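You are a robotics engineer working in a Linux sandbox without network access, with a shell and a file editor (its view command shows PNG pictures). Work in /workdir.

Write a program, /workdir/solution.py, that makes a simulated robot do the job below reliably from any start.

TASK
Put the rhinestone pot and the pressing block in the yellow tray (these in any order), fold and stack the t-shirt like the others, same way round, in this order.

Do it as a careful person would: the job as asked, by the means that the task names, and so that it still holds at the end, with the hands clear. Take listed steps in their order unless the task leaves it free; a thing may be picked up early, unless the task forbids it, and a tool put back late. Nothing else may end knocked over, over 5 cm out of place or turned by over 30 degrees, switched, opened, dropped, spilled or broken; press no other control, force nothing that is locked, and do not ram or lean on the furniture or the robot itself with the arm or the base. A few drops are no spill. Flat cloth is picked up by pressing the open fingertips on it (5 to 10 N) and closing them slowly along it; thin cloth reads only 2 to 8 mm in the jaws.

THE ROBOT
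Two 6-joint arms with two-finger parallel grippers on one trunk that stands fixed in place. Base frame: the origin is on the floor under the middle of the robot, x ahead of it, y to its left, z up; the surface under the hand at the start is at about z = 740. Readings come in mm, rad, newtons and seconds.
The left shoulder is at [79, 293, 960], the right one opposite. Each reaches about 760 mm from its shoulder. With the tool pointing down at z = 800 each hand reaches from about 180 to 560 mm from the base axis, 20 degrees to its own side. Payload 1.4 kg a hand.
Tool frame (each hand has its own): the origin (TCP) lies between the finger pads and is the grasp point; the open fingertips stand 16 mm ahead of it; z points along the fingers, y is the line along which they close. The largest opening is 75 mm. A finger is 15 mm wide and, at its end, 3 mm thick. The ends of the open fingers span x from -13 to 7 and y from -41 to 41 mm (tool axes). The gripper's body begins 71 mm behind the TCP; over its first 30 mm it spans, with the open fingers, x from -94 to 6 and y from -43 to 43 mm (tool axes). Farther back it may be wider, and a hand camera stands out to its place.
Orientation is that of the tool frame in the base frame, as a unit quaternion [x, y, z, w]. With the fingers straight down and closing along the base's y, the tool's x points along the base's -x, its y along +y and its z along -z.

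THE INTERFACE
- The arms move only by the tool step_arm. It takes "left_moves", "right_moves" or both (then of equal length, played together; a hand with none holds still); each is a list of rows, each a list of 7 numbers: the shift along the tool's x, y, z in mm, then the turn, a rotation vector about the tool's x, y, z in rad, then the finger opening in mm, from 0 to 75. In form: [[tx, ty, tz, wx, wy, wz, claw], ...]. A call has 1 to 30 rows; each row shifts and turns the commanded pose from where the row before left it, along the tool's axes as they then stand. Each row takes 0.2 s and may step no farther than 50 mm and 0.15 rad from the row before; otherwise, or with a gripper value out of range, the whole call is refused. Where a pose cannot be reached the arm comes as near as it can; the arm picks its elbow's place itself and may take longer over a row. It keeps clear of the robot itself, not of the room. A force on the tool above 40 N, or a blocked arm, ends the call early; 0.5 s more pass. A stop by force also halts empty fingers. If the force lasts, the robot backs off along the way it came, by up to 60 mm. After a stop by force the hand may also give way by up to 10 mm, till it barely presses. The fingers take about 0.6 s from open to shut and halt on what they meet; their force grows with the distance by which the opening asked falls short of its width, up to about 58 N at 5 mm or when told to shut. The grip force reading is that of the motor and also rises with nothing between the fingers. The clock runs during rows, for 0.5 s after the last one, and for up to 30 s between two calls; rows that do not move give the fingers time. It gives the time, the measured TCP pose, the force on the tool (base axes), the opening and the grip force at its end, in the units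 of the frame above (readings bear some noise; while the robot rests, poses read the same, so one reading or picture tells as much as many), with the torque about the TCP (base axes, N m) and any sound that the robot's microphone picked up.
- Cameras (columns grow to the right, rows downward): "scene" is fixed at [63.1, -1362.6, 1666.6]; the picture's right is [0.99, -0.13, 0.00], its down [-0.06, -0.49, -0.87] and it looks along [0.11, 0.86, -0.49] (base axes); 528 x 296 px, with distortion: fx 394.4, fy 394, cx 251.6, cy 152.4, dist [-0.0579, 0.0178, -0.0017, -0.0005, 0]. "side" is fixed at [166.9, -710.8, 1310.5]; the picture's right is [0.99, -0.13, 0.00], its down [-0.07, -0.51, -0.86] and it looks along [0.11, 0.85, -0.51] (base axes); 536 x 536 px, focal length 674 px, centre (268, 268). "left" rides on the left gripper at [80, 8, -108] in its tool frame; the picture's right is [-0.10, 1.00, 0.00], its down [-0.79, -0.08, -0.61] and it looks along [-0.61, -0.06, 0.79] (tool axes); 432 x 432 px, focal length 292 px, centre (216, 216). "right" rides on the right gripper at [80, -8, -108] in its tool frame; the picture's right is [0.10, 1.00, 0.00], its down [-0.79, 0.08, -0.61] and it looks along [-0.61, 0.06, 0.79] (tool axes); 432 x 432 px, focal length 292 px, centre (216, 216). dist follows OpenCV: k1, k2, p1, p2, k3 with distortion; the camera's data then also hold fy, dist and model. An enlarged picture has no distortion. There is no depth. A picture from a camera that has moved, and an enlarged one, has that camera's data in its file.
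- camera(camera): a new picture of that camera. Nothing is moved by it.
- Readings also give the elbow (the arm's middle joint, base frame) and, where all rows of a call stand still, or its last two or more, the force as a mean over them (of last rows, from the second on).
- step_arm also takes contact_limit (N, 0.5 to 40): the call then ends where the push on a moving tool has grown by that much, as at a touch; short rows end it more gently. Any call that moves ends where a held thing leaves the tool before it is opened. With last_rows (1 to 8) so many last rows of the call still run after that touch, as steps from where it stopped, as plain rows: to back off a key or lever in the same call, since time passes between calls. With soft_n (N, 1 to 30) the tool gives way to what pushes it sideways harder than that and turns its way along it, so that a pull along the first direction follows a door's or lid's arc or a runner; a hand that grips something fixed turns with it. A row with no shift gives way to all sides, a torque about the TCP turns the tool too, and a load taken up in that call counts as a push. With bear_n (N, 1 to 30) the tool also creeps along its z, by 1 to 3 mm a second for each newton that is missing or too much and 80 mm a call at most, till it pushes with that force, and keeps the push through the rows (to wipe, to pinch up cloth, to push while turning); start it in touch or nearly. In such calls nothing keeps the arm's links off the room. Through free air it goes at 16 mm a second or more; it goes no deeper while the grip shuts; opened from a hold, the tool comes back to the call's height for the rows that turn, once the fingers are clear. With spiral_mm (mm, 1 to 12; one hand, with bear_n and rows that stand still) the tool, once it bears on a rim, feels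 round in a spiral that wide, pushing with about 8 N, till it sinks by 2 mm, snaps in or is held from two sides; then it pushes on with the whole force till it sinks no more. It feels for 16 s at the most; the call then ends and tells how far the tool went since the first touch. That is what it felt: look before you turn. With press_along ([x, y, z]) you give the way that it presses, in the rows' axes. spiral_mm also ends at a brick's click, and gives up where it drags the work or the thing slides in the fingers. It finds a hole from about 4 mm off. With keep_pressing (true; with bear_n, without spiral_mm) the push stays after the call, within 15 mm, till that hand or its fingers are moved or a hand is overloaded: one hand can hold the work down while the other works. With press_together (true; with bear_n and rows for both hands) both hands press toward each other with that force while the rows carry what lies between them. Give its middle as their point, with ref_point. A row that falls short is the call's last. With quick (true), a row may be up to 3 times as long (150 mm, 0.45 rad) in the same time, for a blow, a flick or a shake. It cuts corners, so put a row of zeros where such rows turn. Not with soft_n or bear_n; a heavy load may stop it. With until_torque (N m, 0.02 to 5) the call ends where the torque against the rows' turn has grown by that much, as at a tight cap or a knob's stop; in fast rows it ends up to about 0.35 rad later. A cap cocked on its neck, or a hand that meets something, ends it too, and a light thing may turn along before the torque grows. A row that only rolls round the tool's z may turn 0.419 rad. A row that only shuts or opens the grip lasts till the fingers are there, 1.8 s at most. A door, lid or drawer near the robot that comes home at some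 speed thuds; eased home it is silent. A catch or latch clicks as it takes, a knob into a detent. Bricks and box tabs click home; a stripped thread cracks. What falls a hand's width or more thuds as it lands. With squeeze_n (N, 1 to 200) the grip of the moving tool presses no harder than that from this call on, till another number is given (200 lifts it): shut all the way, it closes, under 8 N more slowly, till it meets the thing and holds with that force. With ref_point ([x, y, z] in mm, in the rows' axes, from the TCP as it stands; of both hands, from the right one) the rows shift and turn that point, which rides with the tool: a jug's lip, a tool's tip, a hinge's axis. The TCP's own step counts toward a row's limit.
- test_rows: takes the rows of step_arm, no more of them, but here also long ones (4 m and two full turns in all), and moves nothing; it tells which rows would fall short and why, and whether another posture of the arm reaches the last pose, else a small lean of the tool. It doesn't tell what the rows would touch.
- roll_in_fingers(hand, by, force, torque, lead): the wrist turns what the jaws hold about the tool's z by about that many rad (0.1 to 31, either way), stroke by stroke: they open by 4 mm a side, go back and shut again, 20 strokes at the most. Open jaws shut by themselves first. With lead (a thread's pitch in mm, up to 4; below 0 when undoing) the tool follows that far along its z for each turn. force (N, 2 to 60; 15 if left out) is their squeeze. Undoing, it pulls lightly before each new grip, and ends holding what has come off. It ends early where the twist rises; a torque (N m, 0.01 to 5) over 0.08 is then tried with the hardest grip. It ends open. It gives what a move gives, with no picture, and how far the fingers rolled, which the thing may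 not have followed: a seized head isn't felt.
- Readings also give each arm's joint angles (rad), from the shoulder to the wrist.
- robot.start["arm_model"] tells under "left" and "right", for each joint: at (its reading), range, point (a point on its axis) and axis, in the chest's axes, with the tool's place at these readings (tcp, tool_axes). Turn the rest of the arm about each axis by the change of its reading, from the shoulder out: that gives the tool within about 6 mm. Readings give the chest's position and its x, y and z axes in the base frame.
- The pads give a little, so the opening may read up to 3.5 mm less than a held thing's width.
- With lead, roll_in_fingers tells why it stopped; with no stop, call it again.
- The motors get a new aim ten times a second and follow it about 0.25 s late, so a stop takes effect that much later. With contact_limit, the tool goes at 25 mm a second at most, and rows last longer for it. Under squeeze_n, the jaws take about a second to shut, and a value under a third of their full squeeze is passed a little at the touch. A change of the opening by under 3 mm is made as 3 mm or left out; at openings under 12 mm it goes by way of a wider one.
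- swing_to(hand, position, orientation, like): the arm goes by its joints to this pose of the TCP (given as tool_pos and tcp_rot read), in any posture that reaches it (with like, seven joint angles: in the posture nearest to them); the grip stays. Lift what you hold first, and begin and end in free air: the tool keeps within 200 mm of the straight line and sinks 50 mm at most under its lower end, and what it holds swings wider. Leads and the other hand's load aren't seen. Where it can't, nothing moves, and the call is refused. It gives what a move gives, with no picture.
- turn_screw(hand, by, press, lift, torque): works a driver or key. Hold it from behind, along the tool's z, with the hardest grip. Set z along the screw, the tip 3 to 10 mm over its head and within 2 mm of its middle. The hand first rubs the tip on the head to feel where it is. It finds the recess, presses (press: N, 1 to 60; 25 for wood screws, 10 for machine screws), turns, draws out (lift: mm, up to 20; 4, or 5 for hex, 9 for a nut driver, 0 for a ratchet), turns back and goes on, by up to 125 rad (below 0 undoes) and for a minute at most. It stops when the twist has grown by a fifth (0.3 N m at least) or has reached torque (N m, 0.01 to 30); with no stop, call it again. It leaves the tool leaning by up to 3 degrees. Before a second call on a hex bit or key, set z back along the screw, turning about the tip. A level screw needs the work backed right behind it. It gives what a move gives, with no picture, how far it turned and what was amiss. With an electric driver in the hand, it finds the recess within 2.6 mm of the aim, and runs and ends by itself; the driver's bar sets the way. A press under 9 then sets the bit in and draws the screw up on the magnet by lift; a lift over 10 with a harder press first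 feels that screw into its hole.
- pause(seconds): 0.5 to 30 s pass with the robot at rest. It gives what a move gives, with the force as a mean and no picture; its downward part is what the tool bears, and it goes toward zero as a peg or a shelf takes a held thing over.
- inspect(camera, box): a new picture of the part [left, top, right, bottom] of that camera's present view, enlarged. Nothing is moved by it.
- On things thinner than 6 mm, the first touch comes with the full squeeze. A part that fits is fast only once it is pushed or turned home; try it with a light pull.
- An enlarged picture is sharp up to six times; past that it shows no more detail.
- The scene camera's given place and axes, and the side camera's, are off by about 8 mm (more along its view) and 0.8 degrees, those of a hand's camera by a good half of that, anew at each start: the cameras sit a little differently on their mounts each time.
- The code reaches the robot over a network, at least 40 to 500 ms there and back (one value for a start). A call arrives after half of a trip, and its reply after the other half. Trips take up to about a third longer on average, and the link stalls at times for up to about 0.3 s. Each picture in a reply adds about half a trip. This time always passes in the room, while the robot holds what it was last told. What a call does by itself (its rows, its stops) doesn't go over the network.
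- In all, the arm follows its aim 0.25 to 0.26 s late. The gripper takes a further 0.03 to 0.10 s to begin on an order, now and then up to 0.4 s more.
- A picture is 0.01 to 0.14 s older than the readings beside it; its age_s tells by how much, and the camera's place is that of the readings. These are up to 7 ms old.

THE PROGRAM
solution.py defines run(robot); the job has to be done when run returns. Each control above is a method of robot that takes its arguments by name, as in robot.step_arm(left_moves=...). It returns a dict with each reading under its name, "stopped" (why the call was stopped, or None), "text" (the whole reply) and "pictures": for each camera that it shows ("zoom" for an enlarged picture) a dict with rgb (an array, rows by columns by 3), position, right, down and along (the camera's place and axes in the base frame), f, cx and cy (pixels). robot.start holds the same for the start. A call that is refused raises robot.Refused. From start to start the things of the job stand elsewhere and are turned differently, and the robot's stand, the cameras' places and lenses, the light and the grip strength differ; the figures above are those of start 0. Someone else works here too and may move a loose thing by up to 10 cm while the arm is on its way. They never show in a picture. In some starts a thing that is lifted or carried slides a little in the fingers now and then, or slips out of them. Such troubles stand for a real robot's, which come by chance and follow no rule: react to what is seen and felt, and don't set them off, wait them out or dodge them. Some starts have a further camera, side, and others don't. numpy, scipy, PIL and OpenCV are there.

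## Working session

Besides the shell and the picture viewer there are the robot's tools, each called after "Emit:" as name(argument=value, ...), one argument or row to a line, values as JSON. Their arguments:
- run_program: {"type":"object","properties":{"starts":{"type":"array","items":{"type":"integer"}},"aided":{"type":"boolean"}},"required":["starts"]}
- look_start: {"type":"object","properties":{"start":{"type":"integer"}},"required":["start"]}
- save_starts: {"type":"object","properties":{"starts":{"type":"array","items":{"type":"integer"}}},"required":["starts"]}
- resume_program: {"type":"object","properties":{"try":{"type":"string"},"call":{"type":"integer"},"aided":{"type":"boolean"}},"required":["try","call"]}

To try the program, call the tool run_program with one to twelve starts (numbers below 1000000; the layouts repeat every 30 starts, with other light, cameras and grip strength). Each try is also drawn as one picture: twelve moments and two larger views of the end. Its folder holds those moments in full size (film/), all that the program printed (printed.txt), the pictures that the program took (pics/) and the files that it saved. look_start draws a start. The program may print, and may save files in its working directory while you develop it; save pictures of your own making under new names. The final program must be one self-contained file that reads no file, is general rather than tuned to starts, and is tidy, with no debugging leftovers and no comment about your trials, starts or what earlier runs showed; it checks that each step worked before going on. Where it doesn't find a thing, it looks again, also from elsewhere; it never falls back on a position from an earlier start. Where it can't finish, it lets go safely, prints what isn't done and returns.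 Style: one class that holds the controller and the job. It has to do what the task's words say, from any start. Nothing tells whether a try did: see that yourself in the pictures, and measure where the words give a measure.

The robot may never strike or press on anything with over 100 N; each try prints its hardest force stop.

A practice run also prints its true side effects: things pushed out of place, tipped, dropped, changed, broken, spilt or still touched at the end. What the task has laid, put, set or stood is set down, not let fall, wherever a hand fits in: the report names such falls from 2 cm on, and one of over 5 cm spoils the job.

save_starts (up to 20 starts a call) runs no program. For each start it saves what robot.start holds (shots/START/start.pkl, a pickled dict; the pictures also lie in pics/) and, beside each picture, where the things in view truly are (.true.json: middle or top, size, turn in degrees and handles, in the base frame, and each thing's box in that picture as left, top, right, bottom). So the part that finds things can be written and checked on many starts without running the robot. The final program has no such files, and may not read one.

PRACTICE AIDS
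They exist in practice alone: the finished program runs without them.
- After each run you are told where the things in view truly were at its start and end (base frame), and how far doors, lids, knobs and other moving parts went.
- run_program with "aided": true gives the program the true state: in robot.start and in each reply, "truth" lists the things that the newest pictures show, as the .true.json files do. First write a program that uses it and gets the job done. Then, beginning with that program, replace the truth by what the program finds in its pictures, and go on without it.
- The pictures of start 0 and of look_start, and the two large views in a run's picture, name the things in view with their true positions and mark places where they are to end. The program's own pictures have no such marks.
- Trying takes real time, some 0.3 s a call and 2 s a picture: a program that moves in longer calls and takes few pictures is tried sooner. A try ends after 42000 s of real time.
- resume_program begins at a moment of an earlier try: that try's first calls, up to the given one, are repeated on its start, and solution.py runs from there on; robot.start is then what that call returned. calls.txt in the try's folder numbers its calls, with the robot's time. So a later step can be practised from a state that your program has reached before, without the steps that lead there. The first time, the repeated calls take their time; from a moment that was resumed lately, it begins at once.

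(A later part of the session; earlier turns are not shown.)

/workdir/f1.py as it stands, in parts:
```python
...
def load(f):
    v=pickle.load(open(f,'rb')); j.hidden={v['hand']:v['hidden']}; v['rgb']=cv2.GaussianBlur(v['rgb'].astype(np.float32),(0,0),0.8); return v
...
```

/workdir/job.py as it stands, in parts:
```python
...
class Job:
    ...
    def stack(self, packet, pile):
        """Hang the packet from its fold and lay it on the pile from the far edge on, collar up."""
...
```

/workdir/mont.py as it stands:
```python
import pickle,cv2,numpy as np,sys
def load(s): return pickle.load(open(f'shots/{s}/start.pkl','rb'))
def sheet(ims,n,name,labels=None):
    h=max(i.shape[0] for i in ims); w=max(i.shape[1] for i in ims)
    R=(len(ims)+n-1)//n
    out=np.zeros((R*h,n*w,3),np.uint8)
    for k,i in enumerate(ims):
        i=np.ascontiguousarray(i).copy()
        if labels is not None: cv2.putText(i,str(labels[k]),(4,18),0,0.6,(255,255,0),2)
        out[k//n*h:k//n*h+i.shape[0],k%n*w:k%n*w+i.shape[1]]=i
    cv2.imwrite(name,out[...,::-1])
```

View /workdir/runs/030_start209/film.png

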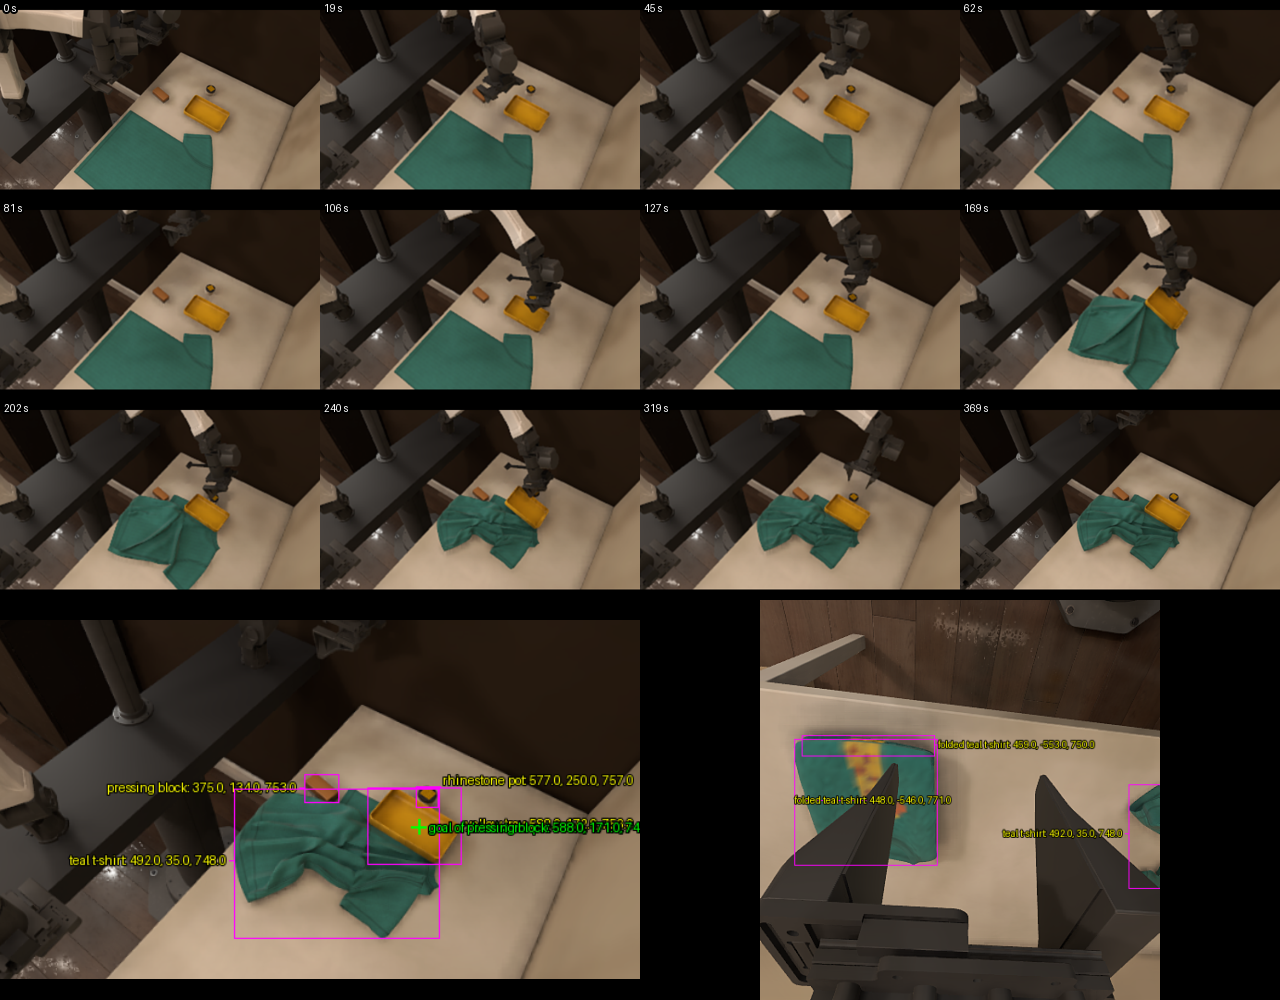

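```bash
cd /workdir; ls runs/030_start209 runs/030_start209/film runs/030_start209/pics | head -150; cut -c1-170 runs/030_start209/calls.txt | head -120
```

```text
runs/030_start209:
calls.txt
film
film.png
pics
printed.txt
solution.py

runs/030_start209/film:
00_0s.png
01_19s.png
02_45s.png
03_62s.png
04_81s.png
05_106s.png
06_127s.png
07_169s.png
08_202s.png
09_240s.png
10_319s.png
11_369s.png

runs/030_start209/pics:
000_left.json
000_left.png
000_right.json
000_right.png
000_scene.json
000_scene.png
000_side.json
000_side.png
002_left.json
002_left.png
003_right.json
003_right.png
007_left.json
007_left.png
010_left.json
010_left.png
012_left.json
012_left.png
015_left.json
015_left.png
019_right.json
019_right.png
021_right.json
021_right.png
024_right.json
024_right.png
026_right.json
026_right.png
030_left.json
030_left.png
033_left.json
033_left.png
035_left.json
035_left.png
038_left.json
038_left.png
040_left.json
040_left.png
043_left.json
043_left.png
046_left.json
046_left.png
048_left.json
048_left.png
061_left.json
061_left.png
063_left.json
063_left.png
066_left.json
066_left.png
069_left.json
069_left.png
071_left.json
071_left.png
083_left.json
083_left.png
086_left.json
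086_left.png
089_left.json
089_left.png
091_left.json
091_left.png
094_left.json
094_left.png
096_left.json
096_left.png
102_left.json
102_left.png
105_left.json
105_left.png
107_left.json
107_left.png
122_left.json
122_left.png
124_left.json
124_left.png
126_left.json
126_left.png
129_left.json
129_left.png
131_left.json
131_left.png
133_left.json
133_left.png
136_left.json
136_left.png
143_left.json
143_left.png
145_left.json
145_left.png
147_left.json
147_left.png
161_left.json
161_left.png
164_left.json
164_left.png
166_left.json
166_left.png
168_left.json
168_left.png
170_left.json
170_left.png
172_left.json
172_left.png
175_left.json
175_left.png
177_left.json
177_left.png
179_left.json
179_left.png
181_left.json
181_left.png
183_left.json
183_left.png
186_left.json
186_left.png
188_left.json
188_left.png
190_left.json
190_left.png
192_left.json
192_left.png
194_left.json
194_left.png
197_left.json
197_left.png
199_left.json
1 3.0 s step_arm
2 3.2 s camera
3 3.4 s camera
4 5.3 s step_arm
5 8.9 s step_arm
6 9.0 s camera
7 13.7 s step_arm
8 13.8 s camera
9 16.6 s step_arm
10 16.7 s camera
11 18.8 s step_arm
12 18.9 s camera
13 21.9 s step_arm
14 24.8 s step_arm
15 24.9 s camera
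16 28.9 s step_arm
17 29.0 s camera
18 31.9 s step_arm
19 32.0 s camera
20 34.2 s step_arm
21 34.4 s camera
22 38.6 s step_arm
23 41.4 s step_arm
24 41.5 s camera
25 44.8 s step_arm
26 44.9 s camera
27 48.2 s step_arm
28 48.4 s camera
29 50.9 s step_arm
30 51.0 s camera
31 53.6 s step_arm
32 53.8 s camera
33 56.6 s step_arm
34 56.8 s camera
35 61.9 s step_arm
36 62.0 s camera
37 64.5 s step_arm
38 64.6 s camera
39 66.8 s step_arm
40 68.1 s step_arm
41 71.3 s step_arm
42 73.2 s step_arm
43 74.0 s swing_to
44 75.1 s step_arm
45 76.6 s step_arm
46 77.9 s step_arm
47 80.6 s step_arm
48 80.8 s camera
49 83.9 s step_arm
50 84.0 s camera
51 86.4 s step_arm
52 86.5 s camera
53 92.1 s step_arm
54 92.2 s camera
55 94.2 s step_arm
56 94.3 s camera
57 96.5 s step_arm
58 99.7 s step_arm
59 101.2 s step_arm
60 104.0 s step_arm
61 104.9 s swing_to
62 105.9 s step_arm
63 107.5 s step_arm
64 108.9 s step_arm
65 111.4 s step_arm
66 111.5 s camera
67 114.6 s step_arm
68 114.7 s camera
69 117.8 s step_arm
70 117.9 s camera
71 121.0 s step_arm
72 121.2 s camera
73 127.1 s step_arm
74 127.2 s camera
75 129.2 s step_arm
76 129.3 s camera
77 131.5 s step_arm
78 137.5 s step_arm
79 139.0 s step_arm
80 141.2 s step_arm
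81 141.3 s camera
82 147.1 s step_arm
83 147.3 s camera
84 152.2 s step_arm
85 152.3 s camera
86 158.0 s step_arm
87 159.8 s step_arm
88 161.8 s step_arm
89 163.3 s step_arm
90 168.7 s step_arm
91 170.6 s step_arm
92 171.9 s step_arm
93 173.1 s step_arm
94 174.6 s step_arm
95 175.9 s step_arm
96 180.3 s step_arm
97 180.4 s camera
98 183.9 s step_arm
99 184.0 s camera
100 187.3 s step_arm
101 187.4 s camera
102 190.5 s step_arm
103 190.6 s camera
104 194.0 s step_arm
105 194.1 s camera
106 199.6 s step_arm
107 199.8 s camera
108 201.7 s step_arm
109 201.8 s camera
110 204.0 s step_arm
111 205.2 s step_arm
112 211.3 s step_arm
113 212.7 s step_arm
114 214.9 s step_arm
115 215.0 s camera
116 219.7 s step_arm
117 219.8 s camera
118 223.9 s step_arm
119 224.0 s camera
120 228.9 s step_arm
```

```bash
cd /workdir && python - <<'E'
import cv2,glob,numpy as np,json
fs=sorted(glob.glob('runs/030_start209/pics/*_left.png'))
fs=[f for f in fs if 36<=int(f.split('/')[-1][:3])<=125]
ims=[]
for f in fs:
    im=cv2.imread(f); im=cv2.resize(im,(324,324)); cv2.putText(im,f.split('/')[-1][:3],(5,18),0,0.6,(255,255,255),2); ims.append(im)
while len(ims)%5: ims.append(ims[0]*0)
cv2.imwrite('v.png',np.vstack([np.hstack(ims[i:i+5]) for i in range(0,len(ims),5)]))
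print(len(fs)); print(open(fs[3].replace('.png','.json')).read())
E
```

```text
21
{"position": [407.2, 293.6, 904.8], "right": [0.0476, 0.9988, 0.0104], "down": [0.3998, -0.0285, 0.9161], "along": [0.9153, -0.0395, -0.4007], "f": 291.7, "cx": 216.0, "cy": 216.0, "age_s": 0.11}
```

View /workdir/v.png

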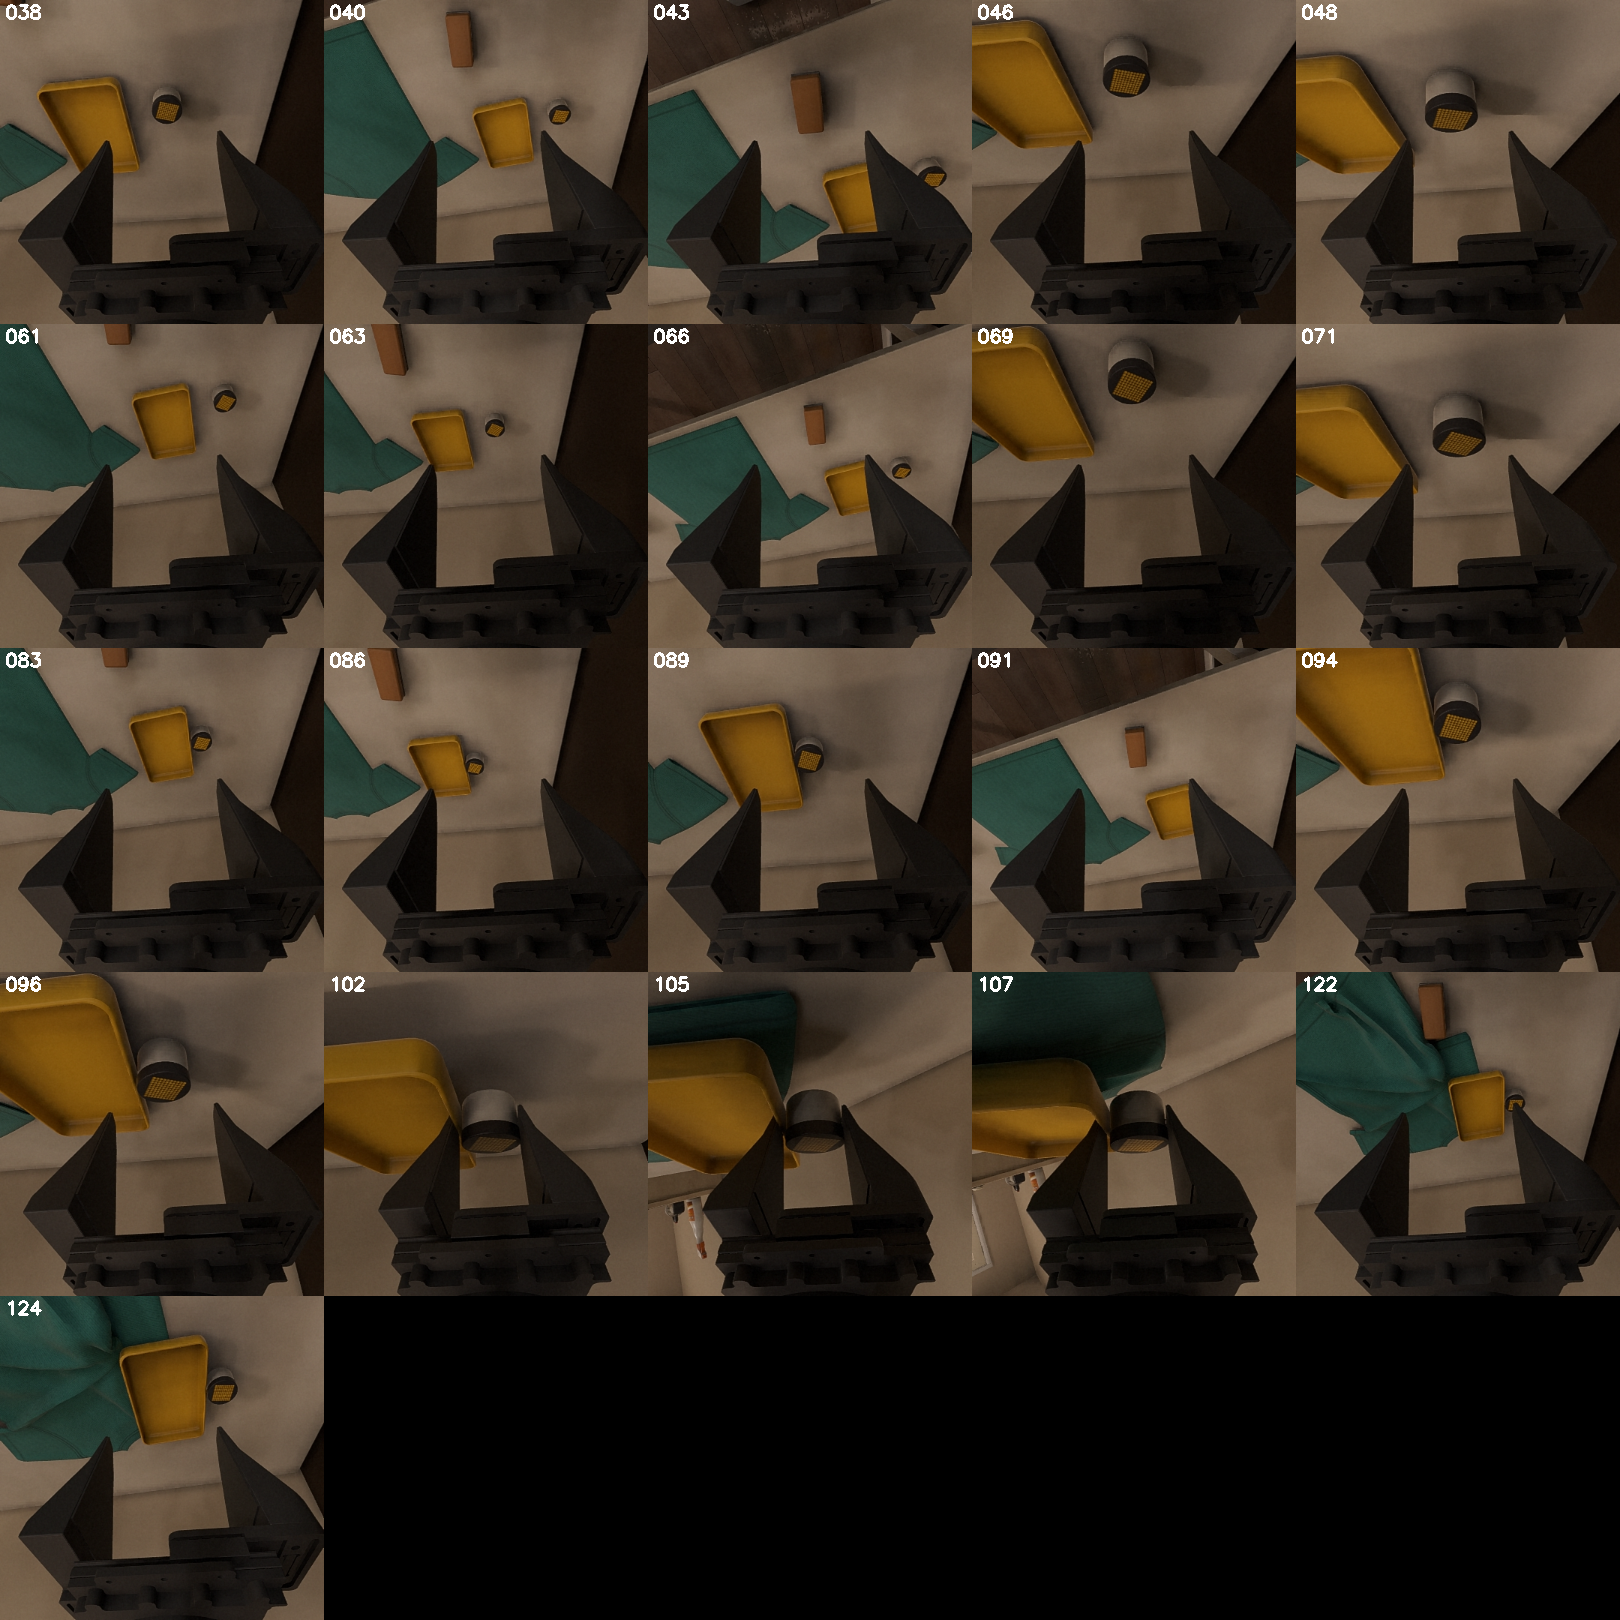

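```bash
cd /workdir && cp solution.py old/solution_030.py && cat > solution.py <<'E'
def run(robot):
    print(robot.start.get("text"))
    print([(t["name"],t["centre"],t.get("yaw")) for t in robot.start.get("truth",[])])
E
```

```text
(no output)
```

Emit:
resume_program(
  try="030_start209",
  call=41,
  aided=true,
)

```text
start 209: the program crashed; ended at 71 s after 0 calls; force stops 0; side effects: stone pot is still touched; picture: runs/031_start209/film.png
truly, at the start (base frame, mm): rhinestone pot middle [546.0, 283.0, 756.0], turned -20.0 degrees; yellow tray top [587.0, 168.0, 744.0], turned -90.0 degrees; pressing block middle [375.0, 134.0, 753.0], turned -12.0 degrees; teal t-shirt middle [543.0, -170.0, 742.0], its own corners (two of the hem, then the upper outer ends) [[312.0, -337.0, 742.0], [312.0, -4.0, 742.0], [658.0, 82.0, 743.0], [658.0, -422.0, 743.0]], the middle of its top edge [746.0, -170.0, 742.0], 100% lying open; yellow tray middle [587.0, 168.0, 752.0], turned -90.0 degrees
truly, at the end (base frame, mm): rhinestone pot middle [546.0, 287.0, 757.0], turned -20.0 degrees; yellow tray top [587.0, 168.0, 744.0], turned -90.0 degrees; pressing block middle [375.0, 134.0, 753.0], turned -12.0 degrees; teal t-shirt middle [543.0, -170.0, 742.0], its own corners (two of the hem, then the upper outer ends) [[312.0, -337.0, 742.0], [312.0, -4.0, 742.0], [658.0, 82.0, 743.0], [658.0, -422.0, 743.0]], the middle of its top edge [746.0, -170.0, 742.0], 100% lying open; yellow tray middle [587.0, 168.0, 752.0], turned -90.0 degrees; folded teal t-shirt middle [448.0, -546.0, 771.0], turned -88.0 degrees; folded teal t-shirt middle [459.0, -553.0, 750.0], turned -90.0 degrees
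clock: 71.3
left_tool_pos: [531.0, 285.9, 759.4]
left_tcp_rot: [-0.02, 0.968, -0.012, 0.251]
left_ft_force: [-1.1, 0.2, 2.1]
left_mean force: [-0.16, 0.25, 1.02]
left_moment: [0.04, 0.02, -0.04]
left_width: 39.8
left_finger_force: 14.2
left_joint angles: [0.024, 0.749, 0.0, 1.763, 0.12, 1.569, 0.066]
left_elbow: [259.9, 294.9, 1152.9]
right_tool_pos: [258.5, -444.1, 959.0]
right_tcp_rot: [0.0, 1.0, -0.003, 0.0]
right_ft_force: [1.7, -0.8, 1.1]
right_mean force: [0.76, -0.45, 0.27]
right_moment: [0.01, -0.02, -0.01]
right_width: 74.9
right_finger_force: 0.2
right_joint angles: [-0.532, 0.038, 0.0, 1.871, 1.229, 1.578, -0.532]
right_elbow: [85.9, -315.0, 1224.0]
left joints allow a turn about the tool's z of: [2.094, -1.92]
chest position: [0.1, -0.1, 960.1]
chest axes: [[1.0, 0.0, 0.0], [0.0, 1.0, 0.0], [0.0, 0.0, 1.0]]
Traceback (most recent call last):
  File "solution.py", line 3, in run
    print([(t["name"],t["centre"],t.get("yaw")) for t in robot.start.get("truth",[])])
                      ~^^^^^^^^^^
KeyError: 'centre'
```

Emit:
resume_program(
  try="030_start209",
  call=42,
  aided=true,
)

```text
start 209: the program crashed; ended at 73 s after 0 calls; force stops 0; side effects: stone pot is still touched; picture: runs/032_start209/film.png
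truly, at the start (base frame, mm): rhinestone pot middle [546.0, 283.0, 756.0], turned -20.0 degrees; yellow tray top [587.0, 168.0, 744.0], turned -90.0 degrees; pressing block middle [375.0, 134.0, 753.0], turned -12.0 degrees; teal t-shirt middle [543.0, -170.0, 742.0], its own corners (two of the hem, then the upper outer ends) [[312.0, -337.0, 742.0], [312.0, -4.0, 742.0], [658.0, 82.0, 743.0], [658.0, -422.0, 743.0]], the middle of its top edge [746.0, -170.0, 742.0], 100% lying open; yellow tray middle [587.0, 168.0, 752.0], turned -90.0 degrees
truly, at the end (base frame, mm): rhinestone pot middle [546.0, 287.0, 793.0], turned -20.0 degrees; yellow tray top [587.0, 168.0, 744.0], turned -90.0 degrees; pressing block middle [375.0, 134.0, 753.0], turned -12.0 degrees; teal t-shirt middle [543.0, -170.0, 742.0], its own corners (two of the hem, then the upper outer ends) [[312.0, -337.0, 742.0], [312.0, -4.0, 742.0], [658.0, 82.0, 743.0], [658.0, -422.0, 743.0]], the middle of its top edge [746.0, -170.0, 742.0], 100% lying open; yellow tray middle [587.0, 168.0, 752.0], turned -90.0 degrees; folded teal t-shirt middle [448.0, -546.0, 771.0], turned -88.0 degrees; folded teal t-shirt middle [459.0, -553.0, 750.0], turned -90.0 degrees
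clock: 72.8
left_tool_pos: [531.6, 285.6, 797.4]
left_tcp_rot: [-0.02, 0.969, -0.013, 0.246]
left_ft_force: [-0.7, 0.3, -1.0]
left_moment: [0.02, 0.0, 0.0]
left_width: 40.2
left_finger_force: 14.7
left_joint angles: [0.024, 0.67, 0.0, 1.716, 0.257, 1.569, 0.066]
left_elbow: [244.1, 295.9, 1166.9]
right_tool_pos: [258.2, -444.3, 958.9]
right_tcp_rot: [0.0, 1.0, -0.003, 0.0]
right_ft_force: [1.0, -0.4, -0.1]
right_moment: [0.04, -0.03, 0.02]
right_width: 74.9
right_finger_force: 0.1
right_joint angles: [-0.534, 0.038, 0.0, 1.871, 1.229, 1.578, -0.532]
right_elbow: [85.8, -315.0, 1224.0]
left joints allow a turn about the tool's z of: [2.094, -1.92]
chest position: [0.1, -0.1, 960.1]
chest axes: [[1.0, 0.0, 0.0], [0.0, 1.0, 0.0], [0.0, 0.0, 1.0]]
Traceback (most recent call last):
  File "solution.py", line 3, in run
    print([(t["name"],t["centre"],t.get("yaw")) for t in robot.start.get("truth",[])])
                      ~^^^^^^^^^^
KeyError: 'centre'
```

Emit:
resume_program(
  try="030_start209",
  call=60,
  aided=true,
)

```text
start 209: the program crashed; ended at 104 s after 0 calls; force stops 0; side effects: stone pot is still touched; picture: runs/033_start209/film.png
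truly, at the start (base frame, mm): rhinestone pot middle [546.0, 283.0, 756.0], turned -20.0 degrees; yellow tray top [587.0, 168.0, 744.0], turned -90.0 degrees; pressing block middle [375.0, 134.0, 753.0], turned -12.0 degrees; teal t-shirt middle [543.0, -170.0, 742.0], its own corners (two of the hem, then the upper outer ends) [[312.0, -337.0, 742.0], [312.0, -4.0, 742.0], [658.0, 82.0, 743.0], [658.0, -422.0, 743.0]], the middle of its top edge [746.0, -170.0, 742.0], 100% lying open; yellow tray middle [587.0, 168.0, 752.0], turned -90.0 degrees
truly, at the end (base frame, mm): rhinestone pot middle [630.0, 171.0, 802.0], turned -20.0 degrees; yellow tray top [587.0, 168.0, 744.0], turned -90.0 degrees; pressing block middle [375.0, 134.0, 753.0], turned -12.0 degrees; teal t-shirt middle [543.0, -170.0, 742.0], its own corners (two of the hem, then the upper outer ends) [[312.0, -337.0, 742.0], [312.0, -4.0, 742.0], [658.0, 82.0, 743.0], [658.0, -422.0, 743.0]], the middle of its top edge [746.0, -170.0, 742.0], 100% lying open; yellow tray middle [587.0, 168.0, 752.0], turned -90.0 degrees; folded teal t-shirt middle [448.0, -546.0, 771.0], turned -88.0 degrees; folded teal t-shirt middle [459.0, -553.0, 750.0], turned -90.0 degrees
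clock: 103.6
left_tool_pos: [621.5, 170.9, 808.2]
left_tcp_rot: [-0.022, 0.968, -0.017, 0.248]
left_ft_force: [-4.1, 1.1, -0.1]
left_mean force: [-2.79, 0.93, -0.19]
left_moment: [0.01, 0.0, -0.05]
left_width: 40.6
left_finger_force: 15.0
left_joint angles: [0.234, 1.068, 0.0, 0.93, 0.646, 1.662, 0.257]
left_elbow: [304.9, 241.9, 1086.9]
right_tool_pos: [257.0, -444.0, 958.7]
right_tcp_rot: [0.001, 1.0, -0.003, -0.001]
right_ft_force: [1.4, -0.7, 0.9]
right_mean force: [0.32, -0.55, 0.11]
right_moment: [0.01, -0.02, -0.01]
right_width: 74.9
right_finger_force: 0.2
right_joint angles: [-0.536, 0.035, 0.0, 1.874, 1.23, 1.578, -0.534]
right_elbow: [84.9, -315.0, 1224.0]
left joints allow a turn about the tool's z of: [2.269, -1.745]
chest position: [0.1, -0.1, 960.1]
chest axes: [[1.0, 0.0, 0.0], [0.0, 1.0, 0.0], [0.0, 0.0, 1.0]]
Traceback (most recent call last):
  File "solution.py", line 3, in run
    print([(t["name"],t["centre"],t.get("yaw")) for t in robot.start.get("truth",[])])
                      ~^^^^^^^^^^
KeyError: 'centre'
```

```bash
cd /workdir && cp old/solution_030.py solution.py && cat > fin.py <<'E'
# final stack pictures of unaided runs, rectified on the stack's top
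import cv2,glob,numpy as np,json,sys
run=int(sys.argv[1]); ims=[]; S=int(sys.argv[2]) if len(sys.argv)>2 else 400
for d in sorted(glob.glob(f'runs/{run:03d}_*')):
    f=sorted(glob.glob(d+'/pics/*_right.png'))[-1]; c=json.load(open(f.replace('.png','.json'))); im=cv2.imread(f)
    A=np.array([c['right'],c['down'],c['along']]).T; p=np.array(c['position'])
    rgb=cv2.GaussianBlur(im,(0,0),1).astype(float); m=((rgb[...,1]-rgb[...,2])/(rgb[...,1]+rgb[...,2]+12)>.1).astype(np.uint8)
    n,l,st,ce=cv2.connectedComponentsWithStats(m); k=1+st[1:,4].argmax(); r=A@np.r_[(ce[k]-216)/c['f'],1]; o=p+r*(790-p[2])/r[2]
    X,Y=np.meshgrid(o[0]+np.linspace(170,-170,S),o[1]+np.linspace(170,-170,S),indexing='ij')
    q=(np.stack([X,Y,X*0+795],-1)-p)@A; px=(215.5+c['f']*q[...,:2]/q[...,2:]).astype(np.float32)
    v=cv2.remap(im,px,None,cv2.INTER_CUBIC).astype(float); v=(v*min(2.2,200/np.percentile(v,90))).clip(0,255).astype(np.uint8)
    cv2.putText(v,d.split('start')[1],(5,20),0,0.7,(0,0,255),2); ims.append(v)
while len(ims)%4: ims.append(ims[0]*0)
cv2.imwrite('v.png',np.vstack([np.hstack(ims[i:i+4]) for i in range(0,len(ims),4)]))
E
python fin.py 30 380
```

```text
(no output)
```

View /workdir/v.png

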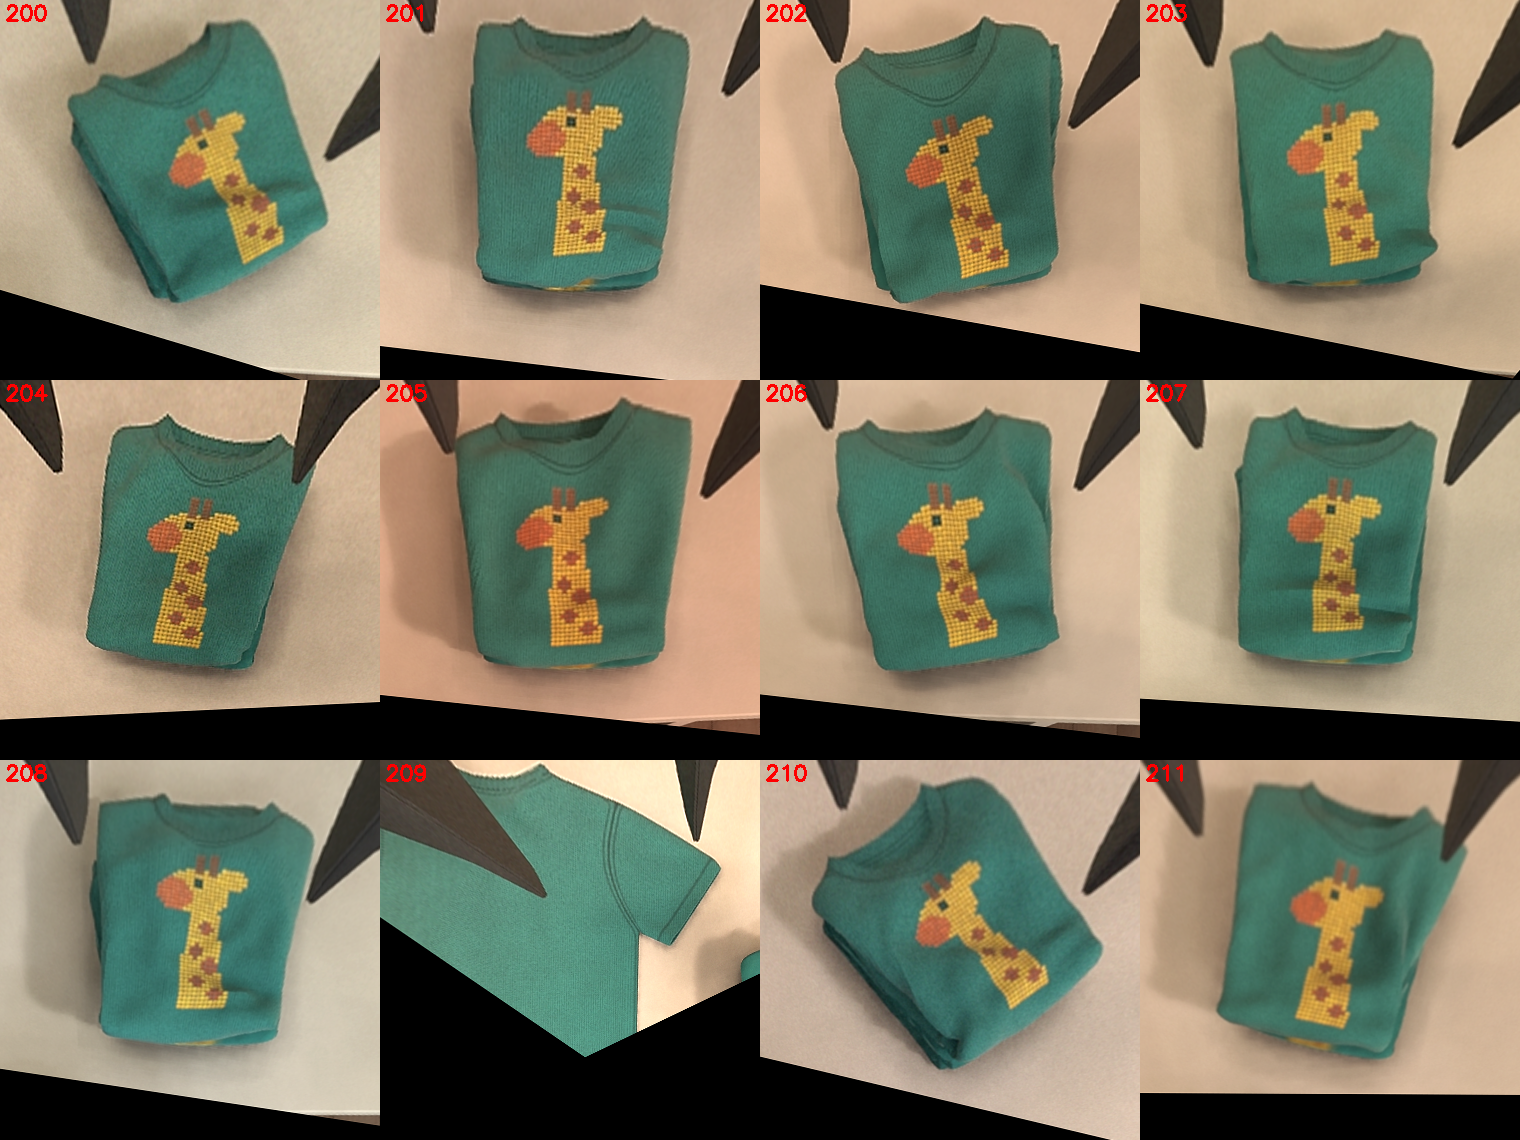

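```bash
cd /workdir && for d in runs/030_*; do echo $d $(grep swing_to $d/calls.txt | awk '{print $1"@"$2}') $(tail -1 $d/calls.txt); done; ls runs/030_start201/film; grep -n -B8 -A6 swing_to runs/030_start201/calls.txt; ls *.py; grep -h -B3 -A3 'TROUBLE' runs/028_start169/log.txt runs/026_start127/log.txt | cut -c1-260 | tail -40
```

```text
runs/030_start200 220 511.7 s step_arm
runs/030_start201 174@363.4 221 476.8 s step_arm
runs/030_start202 216 444.4 s step_arm
runs/030_start203 175@365.9 176@366.7 205 433.0 s step_arm
runs/030_start204 212 445.4 s step_arm
runs/030_start205 173@425.8 174@426.9 203 499.7 s step_arm
runs/030_start206 169@421.4 170@422.6 198 500.0 s step_arm
runs/030_start207 214 463.4 s step_arm
runs/030_start208 202 489.7 s step_arm
runs/030_start209 43@74.0 61@104.9 185 368.5 s step_arm
runs/030_start210 45@77.4 167@333.4 168@334.8 246 521.6 s step_arm
runs/030_start211 213 476.3 s step_arm
00_0s.png
01_29s.png
02_52s.png
03_70s.png
04_93s.png
05_119s.png
06_161s.png
07_204s.png
08_260s.png
09_312s.png
10_393s.png
11_477s.png
166-166 343.3 s step_arm
167-167 345.0 s step_arm
168-168 348.8 s step_arm
169-169 348.8 s camera
170-170 354.4 s step_arm
171-171 357.2 s step_arm
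172-172 358.8 s step_arm
173-173 362.6 s step_arm
174:174 363.4 s swing_to
175-175 364.6 s step_arm
176-176 366.2 s step_arm
177-177 369.7 s step_arm
178-178 369.8 s camera
179-179 373.2 s step_arm
180-180 375.7 s step_arm
a1.py
a2.py
a3.py
a4.py
a5.py
b1.py
c1.py
c10.py
c11.py
c12.py
c13.py
c14.py
c15.py
c16.py
c17.py
c2.py
c3.py
c4.py
c5.py
c6.py
c7.py
c8.py
c9.py
cal.py
cal2.py
chk.py
core.py
core_v1.py
dev.py
dry.py
e1.py
e2.py
e3.py
ev.py
f1.py
fin.py
fitcol.py
fitcol2.py
job.py
kin.py
kp.py
lay.py
lib.py
mont.py
o1.py
o2.py
o3.py
off.py
seq.py
sh.py
show.py
solution.py
st.py
t.py
t_fold1.py
t_full11.py
tips.py
tops.py
vis.py
[2086s c406.4] shove r p[ 533 -590  871] err[ 3 -5  2] ypr[-78  16  -9] F[-2.9  0.6 -0.2] w75.0 g0.1
[2088s c409.2] shove r p[ 529 -582  746] err[-1  4 -1] ypr[-75   4 -15] F[-2.1  2.2 -0.2] w75.0 g0.1
[2090s c410.9] shove r p[ 526 -560  745] err[ 3 -6 -2] ypr[-77   3 -10] F[-0.6 -0.2  0.2] w75.0 g0.1
   TROUBLE ['stops so far: 1, the hardest at 40 N', 'stopped in row 8 (right hand): the force on the tool passed its limit at 40 N (the readings are from after the stop); the commanded pose is now the measured one']
[2095s c414.8] shove r p[ 510 -524  748] err[  75 -211    1] ypr[-78   1   0] F[ 1.9 -1.8 -0.3] w75.0 g0.0
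[2097s c417.0] shove r p[ 516 -553  753] err[-1  3 -0] ypr[-78   2  -7] F[-0.4  0.1  0.5] w75.0 g0.1
[2098s c418.9] shove r p[ 522 -564  883] err[ 3 -2  3] ypr[-74   7 -18] F[ 1.4 -1.7  0.9] w75.0 g0.1
--
[1693s c367.4] shove r p[ 518 -712  876] err[-2  2  6] ypr[-68  25 -23] F[-2.1  1.3 -0.3] w74.8 g0.1
[1695s c370.3] shove r p[ 525 -715  760] err[ 6 -0 13] ypr[-64  16 -29] F[-0.1  0.3  0.8] w74.8 g0.0
[1697s c372.3] shove r p[ 514 -688  754] err[ 6 -3  7] ypr[-66  12 -23] F[-1.3  0.6 -0.5] w74.8 g0.1
   TROUBLE ['stops so far: 1, the hardest at 40 N', 'stopped in row 18 (right hand): the force on the tool passed its limit at 40 N (the readings are from after the stop); the commanded pose is now the measured one']
[1705s c378.1] shove r p[ 474 -580  747] err[  57 -230    0] ypr[-74   1   0] F[-0.6 -0.7  0.2] w74.8 g0.0
[1707s c379.9] shove r p[ 481 -609  757] err[0 3 3] ypr[-73   2  -7] F[-0.9  0.3 -0.3] w74.8 g0.0
[1708s c381.7] shove r p[ 482 -617  868] err[ -1  -0 -12] ypr[-72   5 -15] F[0.5 0.7 0.1] w74.8 g0.0
```

View /workdir/runs/030_start201/film.png

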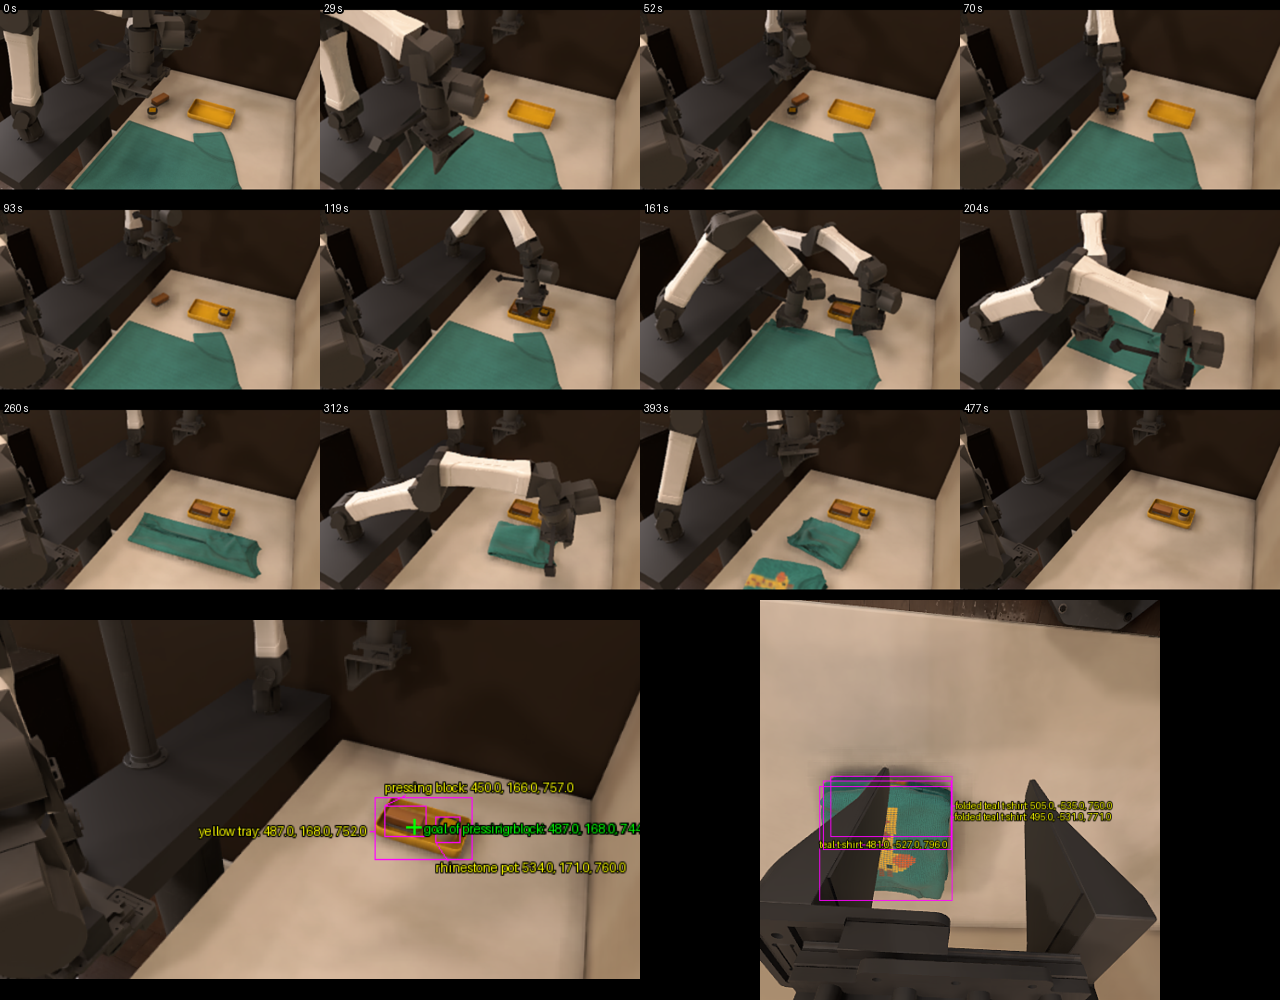

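```bash
cd /workdir && grep -h 'move_to_tray l' runs/02[4-9]_*/log.txt | grep -v ' g0\.' | sed 's/.* w\([0-9.]*\) g\([0-9.]*\)/\1 \2/' | awk '$2>5{printf "%d\n",$1+0.5}' | sort -n | uniq -c; grep -h 'grip cost' runs/02[4-9]_*/log.txt | awk '{printf "%d\n",$3+0.5}' | sort -n | uniq -c; sed -n 1,75p runs/029_start166/log.txt | cut -c1-170; cat off.py | head -40; ls shots | wc -l
```

```text
      2 0
    286 36
    233 40
     58 41
    127 0
     29 1
   {'thin': False}
[2s c3.2] survey l p[298 201 983] err[-2  1 -2] ypr[-25   0   0] F[ 0   0.1 -0.6] w74.9 g0.1
[2s c3.2] survey r p[ 301 -300  984] err[ 1  0 -1] ypr[15  0  0] F[1.3 0  1.1] w74.9 g0.0
   match shirt [284. -60.] 0.0 0.84
[5s c7.0] park r p[ 261 -449  945] err[1 1 0] ypr[-1 -1  0] F[ 0.6 -0.6  0.8] w74.9 g0.0
[7s c10.2] peek l p[ 372   66 1014] err[-1 -1  1] ypr[15 15  4] F[-1.6  1.7 -1.4] w74.9 g0.0
[11s c15.3] peek l p[425  95 927] err[ 1 -1  1] ypr[-75   0   0] F[-2.7  1.4 -1.2] w74.9 g0.0
[15s c19.7] peek l p[ 421  134 1019] err[-0 -1 -2] ypr[-35  20 -14] F[ 1.7 -1   1.3] w74.9 g0.0
[17s c22.7] peek l p[508 155 881] err[-2  1 -3] ypr[-20  15  -6] F[-1.7  0.8 -0.8] w74.9 g0.1
[20s c26.6] park l p[260 351 945] err[-0  1 -0] ypr[0 0 0] F[ 1.5 -0.9  0.2] w74.9 g0.0
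[22s c30.1] peek r p[ 358 -182 1032] err[-1  1 -2] ypr[-15  15  -4] F[-1.1 -0.6 -1.1] w74.9 g0.0
[26s c35.2] peek r p[ 424 -214  926] err[-1  2 -0] ypr[75  0  0] F[-2.2 -0.3 -0.7] w74.9 g0.0
[29s c39.6] peek r p[ 483 -210 1004] err[-1  1  0] ypr[35 13  9] F[-2.4 -0.3 -1.5] w74.9 g0.0
[31s c42.7] peek r p[ 540 -262  867] err[-2 -0 -2] ypr[20  7  3] F[-3  -0.2 -1.2] w74.9 g0.1
   shirt [ 3.21937e+02 -7.37180e+01 -8.00000e-03] misfit 0.61
[36s c46.0] park r p[ 556 -267  902] err[ 8 -0  2] ypr[18 12  1] F[-2.5 -0.5  0.4] w74.9 g0.1
[38s c49.5] park r p[ 259 -450  947] err[-1 -0  2] ypr[ 0 -1  0] F[ 0.2 -0.3  0.8] w74.9 g0.0
[40s c52.2] peek l p[ 388  261 1016] err[ 1  0 -2] ypr[-3  8  0] F[-1.5 -0  -1.3] w74.9 g0.0
   match tray [596. 266.] 0.0 0.95
[51s c57.1] peek l p[538 270 908] err[-2  3 -0] ypr[-2  8  0] F[-2.4  0.2 -0.8] w74.9 g0.1
   match tray [594. 266.] 0.0 0.87
[57s c61.8] peek l p[ 385  264 1018] err[-1  4 -1] ypr[-3  7  0] F[ 1.2 -0   1 ] w74.9 g0.0
   match pot [358. 360.] 30.0 0.4
[61s c65.2] peek l p[333 359 894] err[ 1  2 -2] ypr[6 0 0] F[ 1.9  0  -0.1] w74.9 g0.0
   match pot [360. 362.] 30.0 0.74
[65s c68.9] peek l p[ 386  261 1017] err[-1 -0 -2] ypr[-3  8  0] F[-1.7  0  -0.8] w74.9 g0.0
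   match block [426. 182.] 85.0 0.84
[70s c72.6] peek l p[400 184 892] err[-1 -2 -4] ypr[-9  0  0] F[ 0  -0.1  0.4] w74.9 g0.1
   match block [424. 176.] 85.0 0.87
   grip cost 0.3
[80s c78.8] move_to_tray l p[358 361 839] err[-2 -1 -1] ypr[ 0 29  0] F[ 1.4  0.6 -0.5] w74.9 g0.1
   match pot [360. 360.] 30.0 0.68
[82s c81.8] move_to_tray l p[357 359 793] err[-3 -1 -1] ypr[ 0 30  0] F[-0.5  0.3  0.7] w68.9 g0.1
   match pot [358. 358.] 20.0 0.61
[85s c85.0] settle l p[356 359 747] err[-4 -1 -2] ypr[ 0 29  0] F[0.4 0.6 1.5] w68.9 g0.0
[86s c86.7] settle l p[364 361 751] err[1 1 0] ypr[ 0 30  0] F[-0.8  0.3  1.2] w68.9 g0.0
[88s c90.3] move_to_tray l p[364 361 751] err[1 0 0] ypr[ 0 30  0] F[-0.8  0   0.4] w40.2 g14.0
[91s c92.9] move_to_tray l p[363 361 794] err[ 0  0 -0] ypr[ 0 30  0] F[-0.5 -0.1 -1.3] w40.2 g14.2
[96s c97.7] move_to_tray l p[639 266 797] err[-1  0  2] ypr[ 0 30  0] F[-3.3  0.4  0.8] w40.2 g14.8
   match tray [588. 264.] 0.0 0.47
   match tray [588. 264.] 0.0 0.47
[108s c102.7] settle l p[639 268 784] err[-1  2  3] ypr[ 0 30  0] F[-0.3  0.6  0.4] w40.2 g14.2
[110s c105.0] move_to_tray l p[639 268 755] err[-1  2  3] ypr[ 0 30  0] F[ 0.4 -0.2  0.1] w40.2 g14.7
[112s c107.4] let_go l p[641 266 755] err[1 0 3] ypr[ 0 30  0] F[ 0.3 -0   0.3] w60.5 g0.0
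[114s c109.3] let_go l p[640 268 791] err[ 0  2 -7] ypr[ 0 30  0] F[-0.6  0  -0.1] w60.5 g0.1
[115s c111.0] let_go l p[645 267 855] err[ 5  1 -3] ypr[ 0 31  0] F[0.6 0.2 0.2] w60.5 g0.1
[118s c114.1] peek l p[ 413  271 1033] err[ 1 -1 -1] ypr[-1 16 -1] F[ 1.3 -0.1  1.1] w74.9 g0.0
   match tray [598. 264.] 0.0 0.89
[124s c118.2] peek l p[ 457  269 1032] err[-0 -3 -2] ypr[-2 16 -1] F[-1.8 -0.1 -1.4] w74.9 g0.2
   match pot [638. 272.] 30.0 0.64
[127s c121.8] peek l p[ 309  196 1019] err[ 2  1 -0] ypr[-9  8 -1] F[0.7 0.1 0.9] w74.9 g0.1
   match block [428. 180.] 85.0 0.85
   grip cost 0.5
[133s c127.9] move_to_tray l p[428 180 841] err[-0 -0  1] ypr[85  1 10] F[ 0.1 -0.1  0.6] w74.9 g0.1
   match block [428. 178.] 85.0 0.89
[137s c131.9] move_to_tray l p[428 179 795] err[0 1 1] ypr[85  1 10] F[-0.4  0.1  0.6] w63.0 g0.0
   match block [428. 174.] 85.0 0.88
[142s c135.7] settle l p[428 179 750] err[0 1 1] ypr[85  1 10] F[ 0.3 -0.3  1.1] w63.0 g0.0
[144s c139.1] move_to_tray l p[428 178 750] err[0 0 1] ypr[85  1 10] F[0.2 0.1 1.6] w35.7 g13.1
[147s c141.7] move_to_tray l p[426 180 789] err[-2  2 -4] ypr[85  0 10] F[-0.4 -0.3 -0.3] w35.7 g13.2
[152s c146.2] move_to_tray l p[569 263 797] err[-1 -1  3] ypr[ 0 10  0] F[-3   0.2 -0.4] w35.7 g12.7
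   match tray [594. 264.] 0.0 0.46
   match tray [594. 264.] 0.0 0.46
[163s c150.9] settle l p[570 263 783] err[ 0 -1  3] ypr[ 0 10  0] F[ 0  -0.9 -0.5] w35.7 g13.2
[165s c153.3] move_to_tray l p[568 263 754] err[-2 -1  2] ypr[ 0 10  0] F[-1   0.8 -0.5] w35.7 g13.1
[168s c155.8] let_go l p[567 265 753] err[-3  1  1] ypr[ 0 10  0] F[-0.9 -0.1  0.4] w53.5 g0.0
[169s c157.7] let_go l p[568 264 788] err[-2  0 -9] ypr[ 0 10  0] F[-0.6  0.1 -0.2] w53.5 g0.0
[170s c159.9] let_go l p[574 265 863] err[4 1 6] ypr[ 0 11  0] F[-0.3 -1.9  1.2] w53.5 g0.1
[173s c163.2] peek l p[ 416  271 1034] err[-0  1  0] ypr[-2 16 -1] F[ 1.4 -0   1.3] w74.5 g0.0
   match tray [596. 266.] 0.0 0.79
[178s c167.2] peek l p[ 456  276 1032] err[-0 -1 -1] ypr[-1 16 -1] F[-2.2 -0.2 -1.5] w74.5 g0.1
   match pot [640. 274.] 30.0 0.58
[181s c170.5] peek l p[540 276 922] err[-2 -1 -1] ypr[-1 15  0] F[-2.4  0.2 -1.2] w74.5 g0.0
   match pot [638. 272.] 30.0 0.68
[184s c174.2] peek l p[ 387  272 1036] err[0 3 3] ypr[-2 16 -1] F[0.9 0.4 1.4] w74.5 g0.2
import pickle,numpy as np,time,copy
from core import *
import core
from mont import load
np.set_printoptions(suppress=True,linewidth=200)
def ypr(R):
    z=R[:,2]; return np.degrees([np.arctan2(-R[0,1],R[1,1]),np.arctan2(z[0],-z[2]),np.arctan2(z[1],-z[2])]).round().astype(int)
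class Rob:
    def __init__(s,n=6): s.start=load(n)
class Off:
    verbose=False
    def say(s,*a): print(*a)
    def send(s,tracks,**k):
        for h,t in tracks.items():
            jump=np.abs(np.diff([s.joints[h]]+[x[0] for x in t],axis=0)).max()
            if jump>0.3: print('   JUMP',h,round(jump,2))
            s.joints[h]=t[-1][0]; s.width[h]=t[-1][1]
            q=np.zeros(7); q[JOINTS]=t[-1][0]; s.now=dict(s.now); s.now[h+'_joint angles']=q
            if s.verbose: print('  ',h,s.pose(h)[0].round(),ypr(s.pose(h)[1]),t[-1][0].round(2))
        return True
class O(Off,Core): pass
40
```

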